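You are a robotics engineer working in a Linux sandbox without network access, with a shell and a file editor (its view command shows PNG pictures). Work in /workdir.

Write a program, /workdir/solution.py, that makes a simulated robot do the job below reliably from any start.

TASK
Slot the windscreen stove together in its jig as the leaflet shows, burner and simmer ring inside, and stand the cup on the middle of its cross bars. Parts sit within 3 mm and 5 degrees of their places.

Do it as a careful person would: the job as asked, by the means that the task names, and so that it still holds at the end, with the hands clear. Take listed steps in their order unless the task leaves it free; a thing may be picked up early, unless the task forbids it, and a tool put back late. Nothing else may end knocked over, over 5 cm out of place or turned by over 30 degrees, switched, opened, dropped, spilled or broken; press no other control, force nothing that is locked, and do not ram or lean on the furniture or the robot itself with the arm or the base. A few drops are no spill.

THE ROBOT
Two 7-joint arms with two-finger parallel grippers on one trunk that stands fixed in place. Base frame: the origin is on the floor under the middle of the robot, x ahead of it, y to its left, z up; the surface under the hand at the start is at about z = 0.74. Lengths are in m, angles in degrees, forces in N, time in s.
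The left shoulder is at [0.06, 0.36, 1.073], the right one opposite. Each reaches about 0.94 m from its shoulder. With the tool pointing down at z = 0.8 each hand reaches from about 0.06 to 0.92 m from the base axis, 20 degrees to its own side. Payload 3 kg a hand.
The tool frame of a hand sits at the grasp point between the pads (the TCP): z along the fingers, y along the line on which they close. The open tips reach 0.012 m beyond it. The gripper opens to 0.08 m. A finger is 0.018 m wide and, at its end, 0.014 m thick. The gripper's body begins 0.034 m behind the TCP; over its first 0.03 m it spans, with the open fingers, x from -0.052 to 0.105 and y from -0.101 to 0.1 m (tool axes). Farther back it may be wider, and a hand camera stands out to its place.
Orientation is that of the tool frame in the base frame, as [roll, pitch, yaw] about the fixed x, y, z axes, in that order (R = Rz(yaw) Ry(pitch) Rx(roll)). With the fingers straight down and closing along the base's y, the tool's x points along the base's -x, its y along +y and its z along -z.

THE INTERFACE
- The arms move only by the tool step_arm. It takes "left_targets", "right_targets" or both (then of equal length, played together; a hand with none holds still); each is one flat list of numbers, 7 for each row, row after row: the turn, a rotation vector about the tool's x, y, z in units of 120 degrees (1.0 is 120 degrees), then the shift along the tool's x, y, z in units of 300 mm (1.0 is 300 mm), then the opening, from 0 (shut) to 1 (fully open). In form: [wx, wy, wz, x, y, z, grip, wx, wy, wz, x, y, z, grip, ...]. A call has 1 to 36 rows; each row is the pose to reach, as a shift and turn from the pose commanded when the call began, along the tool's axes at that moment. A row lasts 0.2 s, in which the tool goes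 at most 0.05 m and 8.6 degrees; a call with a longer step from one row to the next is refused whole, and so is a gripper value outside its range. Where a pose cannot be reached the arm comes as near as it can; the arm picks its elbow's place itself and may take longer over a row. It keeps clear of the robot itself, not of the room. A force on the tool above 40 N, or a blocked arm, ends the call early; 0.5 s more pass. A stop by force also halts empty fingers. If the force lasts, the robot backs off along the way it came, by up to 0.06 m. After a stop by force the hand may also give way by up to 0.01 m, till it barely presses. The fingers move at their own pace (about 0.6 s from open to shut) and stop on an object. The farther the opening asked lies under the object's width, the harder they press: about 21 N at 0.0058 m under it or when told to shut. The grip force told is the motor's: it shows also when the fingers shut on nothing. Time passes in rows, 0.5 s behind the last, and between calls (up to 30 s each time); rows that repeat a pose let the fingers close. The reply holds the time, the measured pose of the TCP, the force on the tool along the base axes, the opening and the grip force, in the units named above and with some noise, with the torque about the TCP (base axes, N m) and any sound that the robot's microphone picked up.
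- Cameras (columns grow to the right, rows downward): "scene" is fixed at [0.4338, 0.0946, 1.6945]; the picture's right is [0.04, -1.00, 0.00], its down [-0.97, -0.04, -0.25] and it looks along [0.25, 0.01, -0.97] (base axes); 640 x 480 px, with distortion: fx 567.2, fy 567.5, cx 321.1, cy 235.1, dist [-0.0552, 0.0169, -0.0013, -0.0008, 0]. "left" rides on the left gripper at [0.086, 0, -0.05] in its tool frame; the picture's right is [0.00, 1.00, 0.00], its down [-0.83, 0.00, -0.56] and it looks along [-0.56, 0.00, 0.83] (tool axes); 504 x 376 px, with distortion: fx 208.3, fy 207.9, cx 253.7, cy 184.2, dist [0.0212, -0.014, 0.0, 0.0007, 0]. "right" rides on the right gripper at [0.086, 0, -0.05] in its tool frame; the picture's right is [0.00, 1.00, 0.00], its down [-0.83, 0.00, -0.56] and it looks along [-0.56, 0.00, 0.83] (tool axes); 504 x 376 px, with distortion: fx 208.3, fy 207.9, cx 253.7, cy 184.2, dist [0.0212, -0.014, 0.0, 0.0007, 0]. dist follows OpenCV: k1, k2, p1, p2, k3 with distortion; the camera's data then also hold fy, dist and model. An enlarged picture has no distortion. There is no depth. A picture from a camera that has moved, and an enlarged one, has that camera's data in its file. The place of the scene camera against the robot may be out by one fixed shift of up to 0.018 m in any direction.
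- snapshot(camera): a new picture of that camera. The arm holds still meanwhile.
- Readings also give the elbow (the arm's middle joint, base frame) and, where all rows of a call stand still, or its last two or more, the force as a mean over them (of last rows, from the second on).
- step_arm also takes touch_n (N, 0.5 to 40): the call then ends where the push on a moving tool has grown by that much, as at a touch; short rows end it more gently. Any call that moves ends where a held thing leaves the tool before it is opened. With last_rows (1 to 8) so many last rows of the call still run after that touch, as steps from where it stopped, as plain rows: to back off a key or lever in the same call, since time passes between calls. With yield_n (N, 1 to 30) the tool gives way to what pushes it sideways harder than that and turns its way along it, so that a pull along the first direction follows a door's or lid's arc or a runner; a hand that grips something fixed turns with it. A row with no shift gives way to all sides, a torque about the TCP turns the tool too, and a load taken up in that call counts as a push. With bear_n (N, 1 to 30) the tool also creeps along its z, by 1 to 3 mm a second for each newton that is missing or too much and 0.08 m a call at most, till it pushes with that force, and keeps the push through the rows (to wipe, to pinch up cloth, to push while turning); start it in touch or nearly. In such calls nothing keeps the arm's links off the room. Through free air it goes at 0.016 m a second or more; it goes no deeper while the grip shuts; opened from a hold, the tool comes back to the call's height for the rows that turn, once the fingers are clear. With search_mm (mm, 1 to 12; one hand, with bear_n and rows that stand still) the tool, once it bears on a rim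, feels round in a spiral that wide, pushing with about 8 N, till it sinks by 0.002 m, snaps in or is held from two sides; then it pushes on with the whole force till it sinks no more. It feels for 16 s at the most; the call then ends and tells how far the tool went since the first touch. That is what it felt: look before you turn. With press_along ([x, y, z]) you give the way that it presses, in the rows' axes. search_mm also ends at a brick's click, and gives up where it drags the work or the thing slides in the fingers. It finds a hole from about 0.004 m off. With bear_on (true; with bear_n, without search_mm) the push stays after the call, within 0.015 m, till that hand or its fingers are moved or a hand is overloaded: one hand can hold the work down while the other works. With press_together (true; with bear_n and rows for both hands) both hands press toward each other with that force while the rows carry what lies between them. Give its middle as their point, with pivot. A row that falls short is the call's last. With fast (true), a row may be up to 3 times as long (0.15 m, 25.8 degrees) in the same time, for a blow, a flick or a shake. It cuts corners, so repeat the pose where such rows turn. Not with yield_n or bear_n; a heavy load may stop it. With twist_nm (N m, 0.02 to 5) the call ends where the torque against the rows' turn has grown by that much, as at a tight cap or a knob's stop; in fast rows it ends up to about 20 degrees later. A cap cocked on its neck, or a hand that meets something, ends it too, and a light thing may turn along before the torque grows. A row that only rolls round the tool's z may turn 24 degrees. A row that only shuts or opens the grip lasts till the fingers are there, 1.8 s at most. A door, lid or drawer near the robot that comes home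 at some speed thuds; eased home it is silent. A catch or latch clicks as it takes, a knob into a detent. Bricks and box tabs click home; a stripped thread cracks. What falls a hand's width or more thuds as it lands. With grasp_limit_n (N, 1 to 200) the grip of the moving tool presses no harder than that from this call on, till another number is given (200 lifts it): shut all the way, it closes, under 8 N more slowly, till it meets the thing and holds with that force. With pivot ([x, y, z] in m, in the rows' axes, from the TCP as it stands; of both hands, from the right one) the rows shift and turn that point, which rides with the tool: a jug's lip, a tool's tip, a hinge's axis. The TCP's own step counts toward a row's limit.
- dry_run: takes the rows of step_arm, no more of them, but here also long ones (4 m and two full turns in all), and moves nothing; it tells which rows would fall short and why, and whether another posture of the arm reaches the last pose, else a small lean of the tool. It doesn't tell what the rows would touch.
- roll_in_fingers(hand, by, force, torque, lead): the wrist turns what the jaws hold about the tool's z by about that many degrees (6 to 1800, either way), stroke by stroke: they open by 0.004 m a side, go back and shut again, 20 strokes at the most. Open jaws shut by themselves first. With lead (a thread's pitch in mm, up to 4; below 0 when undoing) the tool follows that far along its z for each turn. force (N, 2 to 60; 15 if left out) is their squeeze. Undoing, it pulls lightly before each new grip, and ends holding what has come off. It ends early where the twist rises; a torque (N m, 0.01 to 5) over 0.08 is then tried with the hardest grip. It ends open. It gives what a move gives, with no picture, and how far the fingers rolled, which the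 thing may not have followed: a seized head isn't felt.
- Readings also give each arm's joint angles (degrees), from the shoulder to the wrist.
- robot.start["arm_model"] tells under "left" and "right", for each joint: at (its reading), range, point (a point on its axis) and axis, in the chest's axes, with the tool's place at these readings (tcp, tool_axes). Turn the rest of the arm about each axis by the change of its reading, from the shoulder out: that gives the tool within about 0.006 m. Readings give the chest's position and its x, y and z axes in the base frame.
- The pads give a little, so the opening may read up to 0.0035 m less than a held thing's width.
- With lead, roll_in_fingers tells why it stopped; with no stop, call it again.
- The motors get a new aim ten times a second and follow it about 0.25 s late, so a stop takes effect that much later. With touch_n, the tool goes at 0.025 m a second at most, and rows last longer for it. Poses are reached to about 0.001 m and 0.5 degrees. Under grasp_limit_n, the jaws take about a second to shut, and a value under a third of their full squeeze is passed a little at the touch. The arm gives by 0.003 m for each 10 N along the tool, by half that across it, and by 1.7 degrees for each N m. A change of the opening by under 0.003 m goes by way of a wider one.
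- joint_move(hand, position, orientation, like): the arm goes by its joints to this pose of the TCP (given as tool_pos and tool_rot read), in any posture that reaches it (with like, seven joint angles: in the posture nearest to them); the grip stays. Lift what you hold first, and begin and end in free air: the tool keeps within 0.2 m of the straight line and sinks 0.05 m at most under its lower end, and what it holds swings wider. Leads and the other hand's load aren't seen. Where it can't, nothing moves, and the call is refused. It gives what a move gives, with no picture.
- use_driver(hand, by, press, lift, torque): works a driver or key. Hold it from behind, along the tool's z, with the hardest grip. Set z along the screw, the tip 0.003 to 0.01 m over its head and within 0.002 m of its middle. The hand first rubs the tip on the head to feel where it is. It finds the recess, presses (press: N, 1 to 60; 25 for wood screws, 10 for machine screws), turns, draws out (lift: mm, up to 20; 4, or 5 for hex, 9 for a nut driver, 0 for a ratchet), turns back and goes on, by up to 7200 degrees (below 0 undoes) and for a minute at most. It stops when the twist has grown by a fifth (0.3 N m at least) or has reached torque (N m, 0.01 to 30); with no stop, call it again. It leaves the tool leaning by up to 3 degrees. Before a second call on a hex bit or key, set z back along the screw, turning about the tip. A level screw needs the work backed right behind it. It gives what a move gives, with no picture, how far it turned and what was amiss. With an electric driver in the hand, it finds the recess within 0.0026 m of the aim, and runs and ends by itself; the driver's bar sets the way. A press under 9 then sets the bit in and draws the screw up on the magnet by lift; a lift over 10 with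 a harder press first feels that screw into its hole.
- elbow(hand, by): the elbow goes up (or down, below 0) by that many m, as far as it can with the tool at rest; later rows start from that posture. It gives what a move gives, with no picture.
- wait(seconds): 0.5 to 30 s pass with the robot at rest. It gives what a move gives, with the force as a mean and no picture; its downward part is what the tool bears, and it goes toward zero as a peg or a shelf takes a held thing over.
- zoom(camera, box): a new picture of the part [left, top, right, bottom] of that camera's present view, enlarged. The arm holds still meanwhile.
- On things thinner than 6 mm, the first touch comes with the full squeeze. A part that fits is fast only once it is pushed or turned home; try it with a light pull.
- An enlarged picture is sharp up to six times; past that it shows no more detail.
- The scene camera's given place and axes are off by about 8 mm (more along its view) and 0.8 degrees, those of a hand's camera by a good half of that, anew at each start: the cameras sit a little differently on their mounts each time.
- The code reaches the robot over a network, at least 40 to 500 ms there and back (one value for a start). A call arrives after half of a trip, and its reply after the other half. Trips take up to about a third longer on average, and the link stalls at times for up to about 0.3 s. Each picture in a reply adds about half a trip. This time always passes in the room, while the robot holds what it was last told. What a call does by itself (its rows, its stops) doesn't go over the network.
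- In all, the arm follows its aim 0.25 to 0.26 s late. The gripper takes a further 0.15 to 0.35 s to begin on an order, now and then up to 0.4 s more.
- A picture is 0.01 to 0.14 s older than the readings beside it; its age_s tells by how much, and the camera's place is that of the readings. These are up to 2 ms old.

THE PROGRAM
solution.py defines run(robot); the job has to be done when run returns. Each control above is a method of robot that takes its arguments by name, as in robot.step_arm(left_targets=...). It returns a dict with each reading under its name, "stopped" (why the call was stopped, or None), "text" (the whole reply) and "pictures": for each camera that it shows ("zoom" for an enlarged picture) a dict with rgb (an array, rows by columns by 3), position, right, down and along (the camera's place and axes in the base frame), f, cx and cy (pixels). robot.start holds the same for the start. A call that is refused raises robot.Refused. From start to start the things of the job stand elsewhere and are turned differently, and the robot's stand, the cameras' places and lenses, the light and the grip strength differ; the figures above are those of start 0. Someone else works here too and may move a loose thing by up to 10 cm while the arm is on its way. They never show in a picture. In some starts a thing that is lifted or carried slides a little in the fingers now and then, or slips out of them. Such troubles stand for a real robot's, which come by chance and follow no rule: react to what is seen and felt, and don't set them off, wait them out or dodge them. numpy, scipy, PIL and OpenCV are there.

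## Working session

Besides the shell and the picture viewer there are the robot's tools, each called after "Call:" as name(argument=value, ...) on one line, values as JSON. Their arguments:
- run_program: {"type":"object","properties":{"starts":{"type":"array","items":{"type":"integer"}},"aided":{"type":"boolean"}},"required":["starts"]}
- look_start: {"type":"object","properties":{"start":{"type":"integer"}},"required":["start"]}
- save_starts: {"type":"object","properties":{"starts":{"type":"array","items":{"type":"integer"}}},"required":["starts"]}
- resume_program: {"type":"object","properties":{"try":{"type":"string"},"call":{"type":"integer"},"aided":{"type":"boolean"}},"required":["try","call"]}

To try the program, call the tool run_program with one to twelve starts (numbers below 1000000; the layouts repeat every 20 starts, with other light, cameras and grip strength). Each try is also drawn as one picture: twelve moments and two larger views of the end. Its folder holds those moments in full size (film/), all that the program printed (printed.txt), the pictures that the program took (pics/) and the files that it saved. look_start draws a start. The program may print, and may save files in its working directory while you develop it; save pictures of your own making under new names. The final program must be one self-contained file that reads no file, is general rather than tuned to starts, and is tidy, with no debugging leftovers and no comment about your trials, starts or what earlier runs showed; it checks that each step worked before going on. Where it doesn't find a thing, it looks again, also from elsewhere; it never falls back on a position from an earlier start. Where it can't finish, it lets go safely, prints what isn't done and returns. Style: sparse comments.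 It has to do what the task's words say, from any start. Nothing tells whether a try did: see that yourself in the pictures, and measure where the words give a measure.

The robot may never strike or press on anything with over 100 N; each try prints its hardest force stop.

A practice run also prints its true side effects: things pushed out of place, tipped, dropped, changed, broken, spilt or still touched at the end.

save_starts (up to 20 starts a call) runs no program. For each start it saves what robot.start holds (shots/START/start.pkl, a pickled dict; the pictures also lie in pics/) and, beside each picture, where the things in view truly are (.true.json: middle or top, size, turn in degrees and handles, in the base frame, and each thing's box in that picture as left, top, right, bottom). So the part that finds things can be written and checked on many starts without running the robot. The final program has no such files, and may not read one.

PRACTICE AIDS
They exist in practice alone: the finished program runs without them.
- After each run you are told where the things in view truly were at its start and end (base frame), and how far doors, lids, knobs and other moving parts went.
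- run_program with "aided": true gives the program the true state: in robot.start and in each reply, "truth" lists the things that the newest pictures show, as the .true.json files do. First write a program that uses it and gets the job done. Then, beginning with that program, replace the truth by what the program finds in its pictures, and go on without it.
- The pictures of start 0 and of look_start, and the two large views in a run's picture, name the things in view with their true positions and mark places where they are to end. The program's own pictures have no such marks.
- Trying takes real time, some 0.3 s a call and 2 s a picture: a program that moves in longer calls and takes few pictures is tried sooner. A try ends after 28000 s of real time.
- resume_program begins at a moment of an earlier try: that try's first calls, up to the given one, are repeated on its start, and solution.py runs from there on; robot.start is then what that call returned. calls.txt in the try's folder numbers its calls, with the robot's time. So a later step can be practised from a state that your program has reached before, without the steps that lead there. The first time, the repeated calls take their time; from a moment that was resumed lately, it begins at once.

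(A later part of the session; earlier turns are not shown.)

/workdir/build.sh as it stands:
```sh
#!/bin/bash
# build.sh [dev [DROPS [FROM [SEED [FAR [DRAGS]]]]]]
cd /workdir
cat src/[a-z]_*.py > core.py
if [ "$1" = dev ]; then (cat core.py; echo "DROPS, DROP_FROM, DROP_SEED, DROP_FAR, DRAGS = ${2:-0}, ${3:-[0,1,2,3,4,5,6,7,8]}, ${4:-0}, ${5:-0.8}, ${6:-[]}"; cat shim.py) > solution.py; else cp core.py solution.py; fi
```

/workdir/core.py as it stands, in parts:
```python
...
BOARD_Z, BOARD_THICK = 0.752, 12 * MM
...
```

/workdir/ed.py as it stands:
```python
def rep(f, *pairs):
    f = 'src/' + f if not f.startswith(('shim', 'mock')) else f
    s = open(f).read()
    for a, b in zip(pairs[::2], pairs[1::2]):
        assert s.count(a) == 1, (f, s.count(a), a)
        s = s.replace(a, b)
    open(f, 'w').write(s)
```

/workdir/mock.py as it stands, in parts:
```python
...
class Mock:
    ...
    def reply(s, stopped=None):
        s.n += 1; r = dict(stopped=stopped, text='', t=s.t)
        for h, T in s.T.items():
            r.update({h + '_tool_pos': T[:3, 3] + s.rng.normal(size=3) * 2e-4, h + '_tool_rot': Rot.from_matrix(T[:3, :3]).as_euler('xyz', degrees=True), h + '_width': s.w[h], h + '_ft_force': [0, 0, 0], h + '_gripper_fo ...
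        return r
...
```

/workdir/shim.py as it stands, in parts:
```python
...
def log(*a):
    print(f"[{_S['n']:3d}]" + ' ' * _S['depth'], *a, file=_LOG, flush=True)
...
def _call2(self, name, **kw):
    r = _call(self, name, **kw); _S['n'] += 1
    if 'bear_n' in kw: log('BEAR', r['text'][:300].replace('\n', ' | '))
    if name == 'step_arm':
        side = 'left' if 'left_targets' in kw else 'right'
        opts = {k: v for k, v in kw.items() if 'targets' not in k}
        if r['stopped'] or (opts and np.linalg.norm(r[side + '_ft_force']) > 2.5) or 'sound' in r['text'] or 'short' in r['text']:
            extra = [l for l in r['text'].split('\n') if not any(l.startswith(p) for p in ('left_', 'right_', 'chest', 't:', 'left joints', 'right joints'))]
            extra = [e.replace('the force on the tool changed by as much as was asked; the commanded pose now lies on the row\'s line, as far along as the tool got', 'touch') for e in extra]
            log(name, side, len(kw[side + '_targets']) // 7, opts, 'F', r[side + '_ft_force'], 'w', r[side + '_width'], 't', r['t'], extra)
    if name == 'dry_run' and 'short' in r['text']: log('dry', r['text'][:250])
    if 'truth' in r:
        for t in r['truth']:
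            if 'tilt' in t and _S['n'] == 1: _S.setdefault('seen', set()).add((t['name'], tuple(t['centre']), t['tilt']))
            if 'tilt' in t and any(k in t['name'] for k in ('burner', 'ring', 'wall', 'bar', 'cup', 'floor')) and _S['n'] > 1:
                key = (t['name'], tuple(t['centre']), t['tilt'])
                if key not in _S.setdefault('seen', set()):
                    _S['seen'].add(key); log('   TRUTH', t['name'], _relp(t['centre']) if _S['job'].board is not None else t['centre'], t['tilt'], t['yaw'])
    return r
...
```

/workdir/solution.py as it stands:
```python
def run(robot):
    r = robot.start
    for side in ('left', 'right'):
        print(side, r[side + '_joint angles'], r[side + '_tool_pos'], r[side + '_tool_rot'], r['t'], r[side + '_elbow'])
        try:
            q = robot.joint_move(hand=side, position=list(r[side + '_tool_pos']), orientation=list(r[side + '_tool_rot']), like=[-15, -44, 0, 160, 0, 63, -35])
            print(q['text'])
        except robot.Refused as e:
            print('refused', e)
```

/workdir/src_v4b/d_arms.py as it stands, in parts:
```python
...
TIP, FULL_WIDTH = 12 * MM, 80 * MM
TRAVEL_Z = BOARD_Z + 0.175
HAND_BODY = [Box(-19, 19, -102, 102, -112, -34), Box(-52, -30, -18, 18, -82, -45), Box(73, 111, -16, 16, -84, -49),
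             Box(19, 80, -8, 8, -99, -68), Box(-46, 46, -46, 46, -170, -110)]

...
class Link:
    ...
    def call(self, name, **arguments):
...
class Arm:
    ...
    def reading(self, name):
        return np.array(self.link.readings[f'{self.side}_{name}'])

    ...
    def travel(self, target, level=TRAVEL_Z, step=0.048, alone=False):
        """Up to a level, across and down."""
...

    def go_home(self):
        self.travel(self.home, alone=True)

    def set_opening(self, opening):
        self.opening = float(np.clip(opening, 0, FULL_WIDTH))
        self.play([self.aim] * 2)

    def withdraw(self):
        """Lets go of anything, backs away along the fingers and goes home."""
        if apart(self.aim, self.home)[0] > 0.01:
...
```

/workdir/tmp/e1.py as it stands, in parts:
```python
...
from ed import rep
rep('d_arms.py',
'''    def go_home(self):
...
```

```bash
cd /workdir && python3 - <<'E'
from ed import rep
rep('d_arms.py', """    def go_home(self):
        self.travel(self.home, alone=True)
""", """    def go_home(self):
        \"\"\"Goes out of the way. There an empty arm whose joints have wandered far unwinds.\"\"\"
        self.travel(self.home, alone=True)
        if self.load is None and np.abs(self.reading('joint angles') - HOME_JOINTS).max() > 50:
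            with contextlib.suppress(Trouble):
                self.link.call('joint_move', hand=self.side, position=self.reading('tool_pos').tolist(),
                               orientation=self.reading('tool_rot').tolist(), like=HOME_JOINTS)
                self.aim = self.pose
""", """TRAVEL_Z = BOARD_Z + 0.175
""", """TRAVEL_Z = BOARD_Z + 0.175
HOME_JOINTS = [-15, -44, 0, 160, 0, 63, -35]
""")
rep('mock.py', "h + '_gripper_force': 0})", "h + '_gripper_force': 0, h + '_joint angles': HOME_JOINTS})")
rep('shim.py', "    if name == 'dry_run' and", "    if name == 'joint_move': log('JOINT_MOVE', kw['hand'], r['stopped'], r[kw['hand'] + '_joint angles'], r['t'])\n    if name == 'dry_run' and")
E
cat src/f_scene.py; OMP_NUM_THREADS=1; ./build.sh dev 1 "[0,1,2,3,4,5,6,7,8]" 11 1.0; OMP_NUM_THREADS=1 timeout 500 python3 mock.py 3 | tail -5; grep -h "drops" runs/033_start57/log.txt runs/030_start51/log.txt; tail -c 600 runs/033_start57/log.txt
```

```text
# ---------------------------------------------------------------- finding things

class Bench:
    """What is known of the board and the parts, and the ways to find it out."""
    SEEN, CLEAR, NEAR, WIDE = 0.52, 0.65, 0.035, 0.15

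    def __init__(self, robot):
        self.link = Link(robot)
        self.arms = left, right = Arm(self.link, 'left'), Arm(self.link, 'right')
        left.other, right.other = right, left
        self.kit = make_kit()
        self.board, self.setbacks, self.shaken, self.chance = None, 0, False, np.random.default_rng(0)
        self.overviews = [View(picture) for picture in robot.start['pictures'].values()]

    def parts(self, *without):
        return [(p.solids, p.pose) for p in self.kit if p.pose is not None and p not in without]

    def screens(self, *without):
        """What may hide a part."""
        return [([BOARD] + RACK_BLOCKS + JIG, self.board), (FLOOR, self.board)] + self.parts(*without)

    @property
    def backdrop(self):
        return [([LEAFLET] + BACK_ROW, self.board)]

    def obstacles(self, *without):
        return [([TABLE], self.board)] + self.backdrop + self.screens(*without)

    def surveys(self):
        """Ever more wide pictures of the table: first from where the cameras are."""
        def pictures():
            scene = self.link.call('snapshot', camera='scene')['pictures']['scene']
            return [arm.snapshot() for arm in self.arms] + [View(scene)]

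        yield pictures()
        for x, y, heading in ((0.5, 0.2, 0), (0.35, 0.25, 0), (0.6, 0.4, -70), (0.45, 0.25, 60)):
            for arm in self.arms:
                arm.travel(tool((x, y * arm.sign, TRAVEL_Z + 0.12), heading * arm.sign, -10))
            yield pictures()

    def find_board(self):
        first = [View(self.link.robot.start['pictures'][arm.side]) for arm in self.arms]
        for views in itertools.chain([first], self.surveys()):
            self.board, match = match_board(views[:2])
            if match > 0.4 and self.calibrate():
                for part in self.kit:
                    if isinstance(part, Plate):
                        part.pose = self.board @ part.rack
                        part.whereabouts = part.centre
                return
        raise Trouble('the jig was not found')

    def calibrate(self):
        """Finds the board's pose and the mounts of both hand cameras from views all round the jig."""
        fits, spread, others = [], (9, 9, 4, 1, 1, 2.5), self.parts()
        for arm in self.arms:
            for heading, elevation, distance in ((35, 40, 0.25), (-10, 58, 0.25), (-95, 44, 0.25), (-50, 32, 0.42)):
                centre = self.board[:3, 3]
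                stand = viewpoint(centre, heading * arm.sign, elevation, distance)
                if np.isfinite(arm.strain(stand)):
                    arm.travel(stand)
                    fit = Fit([arm.look(centre, 0.085)], FLOOR + JIG, self.board, spread, others=others)
                    if fit.score > self.SEEN and not any(f.score > self.SEEN for f in fits):
                        self.board, spread = shift(*fit.T[:2, 3], BOARD_Z) @ turn(Z, bearing(fit.T[:3, 0])), (5, 5, 4, 1, 1, 1)
                    fits.append(fit)
        views = [fit.views[0] for fit in fits]
        board, mounts = self.board, {arm: arm.mount for arm in self.arms}
        scale = np.array([[20, 20, 3, 0.03, 0.03, 5]] + [[3, 3, 3, 0.4, 0.4, 0.4]] * 2) * MM_DEG

        def poses(x):
            B, *M = (twist(v) for v in x.reshape(3, 6) * scale)
            return board @ B, {arm: mounts[arm] @ m for arm, m in zip(self.arms, M)}

        def residuals(x):
            B, M = poses(x)
            return np.concatenate([x] + [W @ untwist(seen @ inv(view.tool @ M[view.arm]) @ B) for view, seen, W in found])

        for last in (False, True):
            noise = np.diag((np.array([0.1, 0.1, 0.1, 0.05, 0.05, 0.05]) * MM_DEG) ** 2)
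            found = [(fit.views[0], inv(fit.T) @ fit.views[0].T, np.linalg.inv(np.linalg.cholesky(fit.covariance + noise)))
                     for fit in fits if fit.score > self.SEEN]
            if any(sum(view.arm is arm for view, _, _ in found) < 3 for arm in self.arms):
                return False
            self.board, fitted = poses(least_squares(residuals, np.zeros(18), loss='cauchy', f_scale=3).x)
            for view in views:
                view.T = view.tool @ fitted[view.arm]
            if not last:
                fits = [Fit([view], FLOOR + JIG, self.board, (2, 2, 2, 0.6, 0.6, 0.6), others=others) for view in views]
        for arm in self.arms:
            arm.mount = fitted[arm]
        return True

    def follow_board(self):
        """Should the board have been pushed, finds it anew and moves what is known to be on it along."""
        views = [arm.look(self.board[:3, 3], 0.25) for arm in self.arms]
        fit = Fit(views, [BOARD] + JIG + FLOOR, self.board, (14, 14, 1, 0.1, 0.1, 4), others=self.parts() + self.backdrop)
        if fit.score > self.SEEN and np.any(np.greater(apart(fit.T, self.board), (2.5 * MM, 1.2))):
            self.board, before = fit.T, self.board
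            for part in self.kit:
                if part.pose is not None and np.all(np.abs(apply(inv(before), part.centre))[:2] < BOARD.hi[:2]):
                    part.pose = self.board @ inv(before) @ part.pose
            self.calibrate()

    def sightings(self, part, view):
        """Places at which patches of its colour suggest a round part, each with a cost."""
        foot, found = BOARD_Z - BOARD_THICK / 2, []
        level = foot + part.paint[:, 2].mean()
        for middle, area in sorted(view.blobs(part.colour), key=lambda blob: -blob[1])[:25]:
            centre = spot = view.on_plane(middle, level)
            x, y, _ = apply(inv(self.board), spot)
            if not -0.5 < x < 0.28 or abs(y) > 0.7:
                continue
            for _ in range(3):
                uv, weights = painted(part, shift(*centre[:2], foot), view)
                if len(uv) < 5:
                    break
                centre = centre + spot - view.on_plane(np.average(uv, 0, weights), level)
            else:
                depth = (centre - view.eye) @ view.T[:3, 2]
                expected = weights.sum() * 7e-4 * view.f.prod() * np.linalg.norm(centre - view.eye) / depth ** 3
                ratio = np.log(area / expected)
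                if -2.5 < ratio < 1.2:
                    taken = any(np.linalg.norm(T[:2, 3] - centre[:2]) < 0.035 for _, T in self.parts(part))
                    cost = abs(ratio) + 2 * (x > 0.18) + 1.5 * taken
                    found.append((cost, np.r_[centre[:2], foot] + part.middle))
        return found

    def has_room(self, part, T):
        """Whether a part at T is neither sunk into the board or table nor just another part seen again."""
        for other in self.kit:
            if other is not part and other.pose is not None and type(other) is type(part):
                crossed = isinstance(part, Plate) and abs(T[:3, 1] @ other.pose[:3, 1]) < 0.7
                if np.linalg.norm(other.centre - apply(T, part.middle)) < 8 * MM and not crossed:
                    return False
        return gap(apply(T, part.points[::4]), [([BOARD, TABLE], self.board)]) > -4 * MM

    def guesses(self, part):
        """Places to search for a part, with their radii: where it was, where its colour shows, and all over the table."""
        if part.pose is not None:
            yield part.centre, self.NEAR
        known, tried = part.whereabouts is not None, []
        last = np.r_[(part.whereabouts if known else self.board[:3, 3])[:2], BOARD_Z]
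        grid = apply(self.board, [(x, y, 0) for x in (-0.27, -0.1, 0.07) for y in np.linspace(-0.51, 0.51, 7)])
        places = [last] * 2 * known + sorted(grid, key=lambda place: np.linalg.norm(place - last))
        surveys = itertools.chain([self.overviews] * (not known), self.surveys()) if isinstance(part, Round) else ()
        for place, views in itertools.zip_longest(places, surveys, fillvalue=()):
            found, fresh = [s for view in views for s in self.sightings(part, view)], 0
            for _, centre in sorted(found, key=lambda s: s[0] + known * np.linalg.norm(s[1] - last) / 0.15):
                if fresh < 2 and all(np.linalg.norm(centre - old) > 0.025 for old in tried):
                    fresh += 1
                    tried.append(centre)
                    yield centre, self.NEAR
            yield place, self.WIDE

    def stands(self, part, centre, radius, expected):
        """An arm and those of its poses that show a place well from different sides."""
        wide, screens = radius > self.NEAR, self.screens(part)
        P = centre + np.r_[circle(12), circle(24) * 2] * radius * 0.35 + Z * 5 * MM
        if expected:
            P = apply(expected[0], part.points[::len(part.points) // 60] * 0.9 + part.middle * 0.1)
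        best = (np.inf, None, [])
        for arm in self.arms:
            options = []
            for heading, elevation in itertools.product(range(-100, 101, 20), (34, 46, 58, 70)):
                stand = viewpoint(centre, heading, elevation, max(0.25, 2.6 * radius))
                cost = 0.5 * arm.strain(stand) + abs(elevation - (60 if wide else 46)) / 40 + abs(heading) / 200
                cost += 8 * np.linalg.norm(centre - arm.shoulder) + self.chance.random() * (wide or self.setbacks > 0)
                if np.isfinite(cost):
                    eye = (stand @ arm.mount)[:3, 3]
                    cost += 5 * (1 - unhidden(P, eye, screens).mean())
                    if expected and isinstance(part, Plate):
                        cost += 2 * (1 - abs(unit(eye - centre) @ expected[0][:3, 1]))
                    options.append((cost, heading, stand))
            for some in itertools.combinations(options, 2 + wide):
                cost = sum(o[0] for o in some) + sum(abs(b[1] - a[1] - 80) / 30 for a, b in zip(some, some[1:]))
                if cost / len(some) < best[0]:
                    order = 1 if apart(some[0][2], arm.aim)[1] < apart(some[-1][2], arm.aim)[1] else -1
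                    best = (cost / len(some), arm, [o[2] for o in some[::order]])
        return best[1:]

    def study(self, part, centre, radius, expected=()):
        """The part's pose, if a look from several sides shows it at an expected pose or within the radius of a place."""
        arm, stands = self.stands(part, centre, radius, expected)
        views, others, plate = [], self.screens(part), isinstance(part, Plate)
        for stand in stands:
            with contextlib.suppress(Trouble):
                arm.travel(stand)
            views.append(arm.look(centre, max(part.reach + 0.024, 1.1 * radius)))
        if not views:
            return None
        # It takes a clear sight to move a part that is built in.
        least = self.CLEAR if part.placed else self.SEEN

        def fits(starts, sigma):
            for T in starts:
                fit = Fit(views, part.solids, T, sigma, T @ shift(*part.middle), others)
                if fit.score > least and shows(part, fit.T, views, others) and self.has_room(part, fit.T):
                    yield fit

        found = list(fits(expected, (3, 1.2, 1, 2.5, 1, 1) if plate else (3, 3, 2, 4, 4, 0)))
        if all(fit.score < part.sure for fit in found):
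            backdrop = self.backdrop if plate or radius > self.NEAR else []
            starts = search(part, scatter(part, centre, radius), views, others, backdrop)
            found += fits(starts + [T @ part.flip for T in starts], (2, 2, 2, 3, 3, 2 * plate))
        return max(found, key=lambda fit: fit.merit).T if found else None

    def find(self, part, patience=None):
        """Looks for a part in at most that many places. Tells whether it was found."""
        for k, (centre, radius) in enumerate(itertools.islice(self.guesses(part), patience)):
            T = self.study(part, centre, radius, [part.pose] if k == 0 and part.pose is not None else [])
            if T is not None and radius > self.NEAR:
                T = self.study(part, apply(T, part.middle), self.NEAR, [T, T @ part.flip])
            if T is not None:
                part.pose = T
                part.whereabouts = part.centre
                return True
        return False


['3'] calls 144 pics 75 sim 310 real 36 off [0.4, 0.5, 0.2, 0.2, 0.1, 0.4, 0.5, 0.4, 0.3]
[  0] drops {'first side wall': 0.3603924482311913}
[  0] drops {'brass cross bar': 0.32392581498563155}
] 0 -160.0
[679]  step_arm right 8 {'touch_n': 6} F [1.0, -0.1, 5.3] w 0.0588 t 1393.9 []
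[679]     TRUTH brass cross bar [0.1 0.0 66.8] 1 90.0
[679]     TRUTH red cross bar [0.1 0.0 66.8] 1 0.0
[679]     TRUTH orange banded cup [0.1 -1.0 109.8] 0 -160.0
[679]  lower -> gap 0.53 off [0.6 0.4 0.5 0.1 0.1 -0.2]
[684]  fit151 inspect 0.73 m86 0.65/276 0.78/294 d [0.2 0.1 -0.3 -0.0 0.0 0.0] mid [0.1 -1.0 110.2 0.2 -0.0 -108.2]
[688] home left [-134.4   70.2  130.   155.1  -46.1   86.8    7. ]
[692] home right [ 23.6 -52.1 -34.9 158.  -28.5  71.2  -9.7]
[692] END real 1889 sim 1418.2 setbacks 3 []
```

Call:
run_program(starts=[57,51,30,31,32,33,34,35], aided=true)

```text
start 57: the program ran to its end; ended at 731 s after 359 calls; force stops 0; side effects: none; picture: runs/035_start57/film.png
truly, at the start (base frame, m): blue jet burner middle [0.589, 0.095, 0.762], turned 146.0 degrees; brass simmer ring middle [0.598, 0.007, 0.756], turned 56.0 degrees; silver side wall middle [0.805, 0.161, 0.784], turned 0.0 degrees; silver side wall middle [0.805, 0.211, 0.784], turned 0.0 degrees; black end wall middle [0.805, 0.259, 0.784], turned 0.0 degrees; black end wall middle [0.805, -0.081, 0.784], turned 0.0 degrees; brass cross bar middle [0.805, -0.13, 0.764], turned 0.0 degrees; red cross bar middle [0.805, -0.18, 0.764], turned 0.0 degrees; orange banded cup middle [0.859, -0.246, 0.777], turned 167.0 degrees; stove floor plate middle [0.745, 0.04, 0.76], turned -90.0 degrees; red lead middle [0.684, 0.46, 0.743]; slot stove project board middle [0.745, 0.04, 0.752], turned -90.0 degrees; red plug middle [0.802, 0.43, 0.746], turned -90.0 degrees
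truly, at the end (base frame, m): blue jet burner middle [0.745, 0.041, 0.77], turned 105.0 degrees; brass simmer ring middle [0.745, 0.041, 0.781], turned 5.0 degrees; silver side wall middle [0.745, -0.006, 0.787], turned 0.0 degrees; silver side wall middle [0.745, 0.086, 0.787], turned 0.0 degrees; black end wall middle [0.791, 0.04, 0.787], turned -90.0 degrees; black end wall middle [0.699, 0.04, 0.787], turned 90.0 degrees; brass cross bar middle [0.744, 0.04, 0.819], turned 90.0 degrees; red cross bar middle [0.744, 0.04, 0.819], turned 0.0 degrees; orange banded cup middle [0.745, 0.04, 0.862], turned -164.0 degrees

start 51: the program ran to its end; ended at 512 s after 325 calls; force stops 0; side effects: none; picture: runs/035_start51/film.png
truly, at the start (base frame, m): blue jet burner middle [0.79, 0.264, 0.763], turned 82.0 degrees; brass simmer ring middle [0.648, 0.269, 0.753], turned -19.0 degrees; silver side wall middle [0.755, 0.111, 0.784], turned 0.0 degrees; silver side wall middle [0.755, 0.161, 0.784], turned 0.0 degrees; black end wall middle [0.755, 0.209, 0.784], turned 0.0 degrees; black end wall middle [0.755, -0.131, 0.784], turned 0.0 degrees; brass cross bar middle [0.755, -0.18, 0.764], turned 0.0 degrees; red cross bar middle [0.755, -0.23, 0.764], turned 0.0 degrees; orange banded cup middle [0.633, 0.104, 0.783], turned 20.0 degrees; stove floor plate middle [0.695, -0.01, 0.76], turned -90.0 degrees; slot stove project board middle [0.695, -0.01, 0.752], turned -90.0 degrees; red lead middle [0.634, 0.41, 0.743]; red plug middle [0.752, 0.38, 0.746], turned -90.0 degrees; red plug middle [0.752, 0.44, 0.746], turned -90.0 degrees; grey lead middle [0.634, 0.55, 0.742]; grey plug middle [0.751, 0.52, 0.745], turned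 -90.0 degrees
truly, at the end (base frame, m): blue jet burner middle [0.695, -0.01, 0.77], turned 54.0 degrees; brass simmer ring middle [0.695, -0.01, 0.781], turned -4.0 degrees; silver side wall middle [0.696, -0.056, 0.787], turned 0.0 degrees; silver side wall middle [0.695, 0.036, 0.787], turned 0.0 degrees; black end wall middle [0.649, -0.01, 0.787], turned -90.0 degrees; black end wall middle [0.742, -0.01, 0.787], turned 90.0 degrees; brass cross bar middle [0.695, -0.01, 0.819], turned 90.0 degrees; red cross bar middle [0.695, -0.01, 0.819], turned 0.0 degrees; orange banded cup middle [0.695, -0.01, 0.862], turned 34.0 degrees; red lead middle [0.634, 0.41, 0.743]; grey lead middle [0.634, 0.55, 0.742]

start 30: the program ran to its end; ended at 684 s after 403 calls; force stops 0; side effects: none; picture: runs/035_start30/film.png
truly, at the start (base frame, m): blue jet burner middle [0.525, 0.116, 0.767], turned 150.0 degrees; brass simmer ring middle [0.55, 0.293, 0.758], turned -76.0 degrees; silver side wall middle [0.705, 0.161, 0.784], turned 0.0 degrees; silver side wall middle [0.705, 0.211, 0.784], turned 0.0 degrees; black end wall middle [0.705, 0.259, 0.784], turned 0.0 degrees; black end wall middle [0.705, -0.081, 0.784], turned 0.0 degrees; brass cross bar middle [0.705, -0.13, 0.764], turned 0.0 degrees; red cross bar middle [0.705, -0.18, 0.764], turned 0.0 degrees; orange banded cup middle [0.526, -0.116, 0.783], turned -115.0 degrees; red lead middle [0.584, 0.46, 0.743]; red plug middle [0.702, 0.43, 0.746], turned -90.0 degrees; stove floor plate middle [0.645, 0.04, 0.76], turned -90.0 degrees; red plug middle [0.702, 0.49, 0.746], turned -90.0 degrees; slot stove project board middle [0.645, 0.04, 0.752], turned -90.0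 degrees; grey lead middle [0.584, 0.6, 0.742]; grey plug middle [0.701, 0.57, 0.745], turned -90.0 degrees
truly, at the end (base frame, m): blue jet burner middle [0.645, 0.04, 0.77], turned 91.0 degrees; brass simmer ring middle [0.645, 0.04, 0.781], turned -128.0 degrees; silver side wall middle [0.645, -0.006, 0.787], turned 0.0 degrees; silver side wall middle [0.645, 0.086, 0.787], turned 0.0 degrees; black end wall middle [0.691, 0.041, 0.787], turned 90.0 degrees; black end wall middle [0.599, 0.04, 0.787], turned 90.0 degrees; brass cross bar middle [0.645, 0.041, 0.819], turned 90.0 degrees; red cross bar middle [0.645, 0.04, 0.819], turned 0.0 degrees; orange banded cup middle [0.644, 0.04, 0.862], turned -92.0 degrees; red lead middle [0.584, 0.46, 0.743]; grey lead middle [0.584, 0.6, 0.742]

start 31: the program ran to its end; ended at 547 s after 334 calls; force stops 0; side effects: none; picture: runs/035_start31/film.png
truly, at the start (base frame, m): blue jet burner middle [0.79, 0.264, 0.763], turned 82.0 degrees; brass simmer ring middle [0.648, 0.269, 0.753], turned -19.0 degrees; silver side wall middle [0.755, 0.111, 0.784], turned 0.0 degrees; silver side wall middle [0.755, 0.161, 0.784], turned 0.0 degrees; black end wall middle [0.755, 0.209, 0.784], turned 0.0 degrees; black end wall middle [0.755, -0.131, 0.784], turned 0.0 degrees; brass cross bar middle [0.755, -0.18, 0.764], turned 0.0 degrees; red cross bar middle [0.755, -0.23, 0.764], turned 0.0 degrees; orange banded cup middle [0.633, 0.104, 0.783], turned 20.0 degrees; red lead middle [0.634, 0.41, 0.743]; red plug middle [0.752, 0.38, 0.746], turned -90.0 degrees; red plug middle [0.752, 0.44, 0.746], turned -90.0 degrees; grey lead middle [0.634, 0.55, 0.742]; grey plug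 middle [0.751, 0.52, 0.745], turned -90.0 degrees; stove floor plate middle [0.695, -0.01, 0.76], turned -90.0 degrees; slot stove project board middle [0.695, -0.01, 0.752], turned -90.0 degrees
truly, at the end (base frame, m): blue jet burner middle [0.695, -0.01, 0.77], turned 59.0 degrees; brass simmer ring middle [0.696, -0.01, 0.781], turned 1.0 degrees; silver side wall middle [0.696, -0.056, 0.787], turned 0.0 degrees; silver side wall middle [0.696, 0.036, 0.787], turned 0.0 degrees; black end wall middle [0.65, -0.01, 0.787], turned -90.0 degrees; black end wall middle [0.742, -0.01, 0.787], turned 90.0 degrees; brass cross bar middle [0.696, -0.01, 0.819], turned 90.0 degrees; red cross bar middle [0.696, -0.011, 0.819], turned 0.0 degrees; orange banded cup middle [0.694, -0.01, 0.862], turned 32.0 degrees; red lead middle [0.634, 0.41, 0.743]; grey lead middle [0.634, 0.55, 0.742]

start 32: the program ran to its end; ended at 565 s after 349 calls; force stops 0; side effects: none; picture: runs/035_start32/film.png
truly, at the start (base frame, m): blue jet burner middle [0.526, 0.277, 0.767], turned -6.0 degrees; brass simmer ring middle [0.53, 0.016, 0.758], turned 92.0 degrees; silver side wall middle [0.705, 0.211, 0.784], turned 0.0 degrees; silver side wall middle [0.705, 0.261, 0.784], turned 0.0 degrees; black end wall middle [0.705, 0.309, 0.784], turned 0.0 degrees; black end wall middle [0.705, -0.031, 0.784], turned 0.0 degrees; brass cross bar middle [0.705, -0.08, 0.764], turned 0.0 degrees; red cross bar middle [0.705, -0.13, 0.764], turned 0.0 degrees; orange banded cup middle [0.65, -0.196, 0.777], turned -27.0 degrees; windscreen stove leaflet middle [0.919, 0.041, 0.873], turned -91.0 degrees; stove floor plate middle [0.645, 0.09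, 0.76], turned -90.0 degrees; slot stove project board middle [0.645, 0.09, 0.752], turned -90.0 degrees; yellow match box middle [0.895, -0.325, 0.748], turned -75.0 degrees; red plug middle [0.702, 0.48, 0.746], turned -90.0 degrees; red lead middle [0.584, 0.51, 0.743]; spool of copper wire middle [0.985, -0.29, 0.764], turned -76.0 degrees
truly, at the end (base frame, m): blue jet burner middle [0.645, 0.089, 0.77], turned -42.0 degrees; brass simmer ring middle [0.645, 0.089, 0.781], turned 136.0 degrees; silver side wall middle [0.645, 0.044, 0.787], turned 0.0 degrees; silver side wall middle [0.645, 0.136, 0.787], turned 0.0 degrees; black end wall middle [0.691, 0.09, 0.787], turned -90.0 degrees; black end wall middle [0.599, 0.091, 0.787], turned 90.0 degrees; brass cross bar middle [0.645, 0.09, 0.819], turned 90.0 degrees; red cross bar middle [0.645, 0.091, 0.819], turned 180.0 degrees; orange banded cup middle [0.645, 0.09, 0.862], turned -32.0 degrees; red lead middle [0.584, 0.51, 0.743]; grey lead middle [0.584, 0.65, 0.742]

start 33: the program ran to its end; ended at 564 s after 344 calls; force stops 0; side effects: none; picture: runs/035_start33/film.png
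truly, at the start (base frame, m): blue jet burner middle [0.478, 0.018, 0.755], turned 46.0 degrees; brass simmer ring middle [0.699, 0.298, 0.746], turned 113.0 degrees; silver side wall middle [0.705, 0.111, 0.784], turned 0.0 degrees; silver side wall middle [0.705, 0.161, 0.784], turned 0.0 degrees; black end wall middle [0.705, 0.209, 0.784], turned 0.0 degrees; black end wall middle [0.705, -0.131, 0.784], turned 0.0 degrees; brass cross bar middle [0.705, -0.18, 0.764], turned 0.0 degrees; red cross bar middle [0.705, -0.23, 0.764], turned 0.0 degrees; orange banded cup middle [0.541, -0.186, 0.783], turned 89.0 degrees; red lead middle [0.584, 0.41, 0.743]; red plug middle [0.702, 0.38, 0.746], turned -90.0 degrees; red plug middle [0.702, 0.44, 0.746], turned -90.0 degrees; stove floor plate middle [0.645, -0.01, 0.76], turned -90.0 degrees; slot stove project board middle [0.645, -0.01, 0.752], turned -90.0 degrees; grey plug middle [0.701, 0.52, 0.745], turned -90.0 degrees; grey lead middle [0.584, 0.55, 0.742]
truly, at the end (base frame, m): blue jet burner middle [0.645, -0.009, 0.77], turned 0.0 degrees; brass simmer ring middle [0.644, -0.009, 0.781], turned 161.0 degrees; silver side wall middle [0.645, -0.056, 0.787], turned 0.0 degrees; silver side wall middle [0.645, 0.036, 0.787], turned 0.0 degrees; black end wall middle [0.599, -0.01, 0.787], turned -90.0 degrees; black end wall middle [0.691, -0.01, 0.787], turned 90.0 degrees; brass cross bar middle [0.645, -0.01, 0.819], turned 90.0 degrees; red cross bar middle [0.645, -0.01, 0.819], turned 0.0 degrees; orange banded cup middle [0.645, -0.01, 0.862], turned 99.0 degrees; red lead middle [0.584, 0.41, 0.743]; grey lead middle [0.584, 0.55, 0.742]

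start 34: the program ran to its end; ended at 683 s after 362 calls; force stops 0; side effects: none; picture: runs/035_start34/film.png
truly, at the start (base frame, m): blue jet burner middle [0.567, 0.062, 0.755], turned 54.0 degrees; brass simmer ring middle [0.667, 0.052, 0.758], turned -95.0 degrees; silver side wall middle [0.805, 0.061, 0.784], turned 0.0 degrees; silver side wall middle [0.805, 0.111, 0.784], turned 0.0 degrees; black end wall middle [0.805, 0.159, 0.784], turned 0.0 degrees; black end wall middle [0.805, -0.181, 0.784], turned 0.0 degrees; brass cross bar middle [0.805, -0.23, 0.764], turned 0.0 degrees; red cross bar middle [0.805, -0.28, 0.764], turned 0.0 degrees; orange banded cup middle [0.686, -0.22, 0.783], turned 126.0 degrees; red lead middle [0.684, 0.36, 0.743]; stove floor plate middle [0.745, -0.06, 0.76], turned -90.0 degrees; slot stove project board middle [0.745, -0.06, 0.752], turned -90.0 degrees; red plug middle [0.802, 0.33, 0.746], turned -90.0 degrees; red plug middle [0.802, 0.39, 0.746], turned -90.0 degrees
truly, at the end (base frame, m): blue jet burner middle [0.746, -0.06, 0.77], turned 84.0 degrees; brass simmer ring middle [0.745, -0.06, 0.781], turned -110.0 degrees; silver side wall middle [0.745, -0.106, 0.787], turned 0.0 degrees; silver side wall middle [0.745, -0.014, 0.787], turned 0.0 degrees; black end wall middle [0.699, -0.06, 0.787], turned -90.0 degrees; black end wall middle [0.791, -0.06, 0.787], turned 90.0 degrees; brass cross bar middle [0.745, -0.06, 0.819], turned 90.0 degrees; red cross bar middle [0.745, -0.06, 0.819], turned 180.0 degrees; orange banded cup middle [0.744, -0.061, 0.862], turned 102.0 degrees

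start 35: the program ran to its end; ended at 541 s after 347 calls; force stops 0; side effects: none; picture: runs/035_start35/film.png
truly, at the start (base frame, m): blue jet burner middle [0.696, 0.241, 0.755], turned -19.0 degrees; brass simmer ring middle [0.613, 0.076, 0.758], turned 151.0 degrees; silver side wall middle [0.805, 0.061, 0.784], turned 0.0 degrees; silver side wall middle [0.805, 0.111, 0.784], turned 0.0 degrees; black end wall middle [0.805, 0.159, 0.784], turned 0.0 degrees; black end wall middle [0.805, -0.181, 0.784], turned 0.0 degrees; brass cross bar middle [0.805, -0.23, 0.764], turned 0.0 degrees; red cross bar middle [0.805, -0.28, 0.764], turned 0.0 degrees; orange banded cup middle [0.699, -0.198, 0.783], turned -172.0 degrees; red lead middle [0.684, 0.36, 0.743]; stove floor plate middle [0.745, -0.06, 0.76], turned -90.0 degrees; slot stove project board middle [0.745, -0.06, 0.752], turned -90.0 degrees; red plug middle [0.802, 0.33, 0.746], turned -90.0 degrees; red plug middle [0.802, 0.39, 0.746], turned -90.0 degrees; grey lead middle [0.684, 0.5, 0.742]; grey plug middle [0.801, 0.47, 0.745], turned -90.0 degrees
truly, at the end (base frame, m): blue jet burner middle [0.745, -0.061, 0.77], turned 13.0 degrees; brass simmer ring middle [0.746, -0.061, 0.781], turned 162.0 degrees; silver side wall middle [0.745, -0.106, 0.787], turned 0.0 degrees; silver side wall middle [0.745, -0.014, 0.787], turned 0.0 degrees; black end wall middle [0.699, -0.06, 0.787], turned -90.0 degrees; black end wall middle [0.791, -0.06, 0.787], turned 90.0 degrees; brass cross bar middle [0.746, -0.06, 0.819], turned 90.0 degrees; red cross bar middle [0.745, -0.06, 0.819], turned 0.0 degrees; orange banded cup middle [0.745, -0.061, 0.862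], turned 162.0 degrees
```

```bash
cd /workdir; for d in runs/035_*; do echo $d; grep -h "JOINT_MOVE\|TROUBLE\|END\|dry " $d/log.txt | cut -c1-170; done; ./build.sh; cp solution.py good_v4.py; wc solution.py; python3 -m pyflakes solution.py 2>&1 | head
```

```text
runs/035_start30
[ 35]  TROUBLE the burner is no longer where it was [0.064, 0.0798]
[154]  TROUBLE forced drop [0.0, 0.0798]
[159]  JOINT_MOVE left None [-14.4, -44.3, -0.8, 160.2, -0.7, 63.6, -34.7] 267.1
[273]  TROUBLE the second end wall does not sit in its place [0.0796, 0.0795]
[403] END real 830 sim 683.6 setbacks 3 []
runs/035_start31
[151]   JOINT_MOVE left None [-14.1, -43.1, -0.6, 159.7, 0.0, 63.5, -34.4] 250.0
[165]  TROUBLE forced drop [0.0802, 0.0]
[267]   JOINT_MOVE right None [-14.4, -44.4, -0.8, 160.1, -0.5, 64.2, -34.6] 445.9
[334] END real 672 sim 547.1 setbacks 1 []
runs/035_start32
[102]  TROUBLE forced drop [0.0, 0.0797]
[223]  JOINT_MOVE left None [-13.9, -43.6, -1.1, 159.8, -0.8, 64.0, -34.1] 361.4
[283]   JOINT_MOVE right None [-14.3, -44.0, -0.3, 159.4, -0.6, 64.8, -34.5] 461.1
[349] END real 719 sim 565.4 setbacks 1 []
runs/035_start33
[ 42]  TROUBLE forced drop [0.0001, 0.0799]
[ 47]  JOINT_MOVE left None [-14.3, -43.2, -0.3, 159.2, -0.4, 64.0, -34.2] 93.4
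[344] END real 687 sim 563.5 setbacks 1 []
runs/035_start34
[206]  TROUBLE the brass cross bar does not sit in its place [0.0801, 0.0799]
[255]  TROUBLE forced drop [0.0801, 0.0002]
[308]  dry right hand would fall short: row 11, 12, 13, 14 (row 11: joint 7 at its end (1 is at the shoulder); short by 0.008 m and 83.0 degrees; another posture of the a
[362] END real 810 sim 682.7 setbacks 2 []
runs/035_start35
[121]  TROUBLE forced drop [0.0001, 0.0801]
[347] END real 652 sim 541.2 setbacks 1 []
runs/035_start51
[ 87]  TROUBLE forced drop [0.0, 0.08]
[205]  JOINT_MOVE left None [-14.2, -43.6, -0.4, 159.6, -0.3, 64.3, -34.3] 332.8
[325] END real 650 sim 511.7 setbacks 1 []
runs/035_start57
[101]  TROUBLE forced drop [0.0001, 0.0799]
[230]  JOINT_MOVE left None [-14.0, -44.2, -0.3, 160.3, -0.5, 63.6, -34.3] 475.0
[359] END real 809 sim 730.6 setbacks 1 []
 1728 11265 87073 solution.py
python3.13: No module named pyflakes
```

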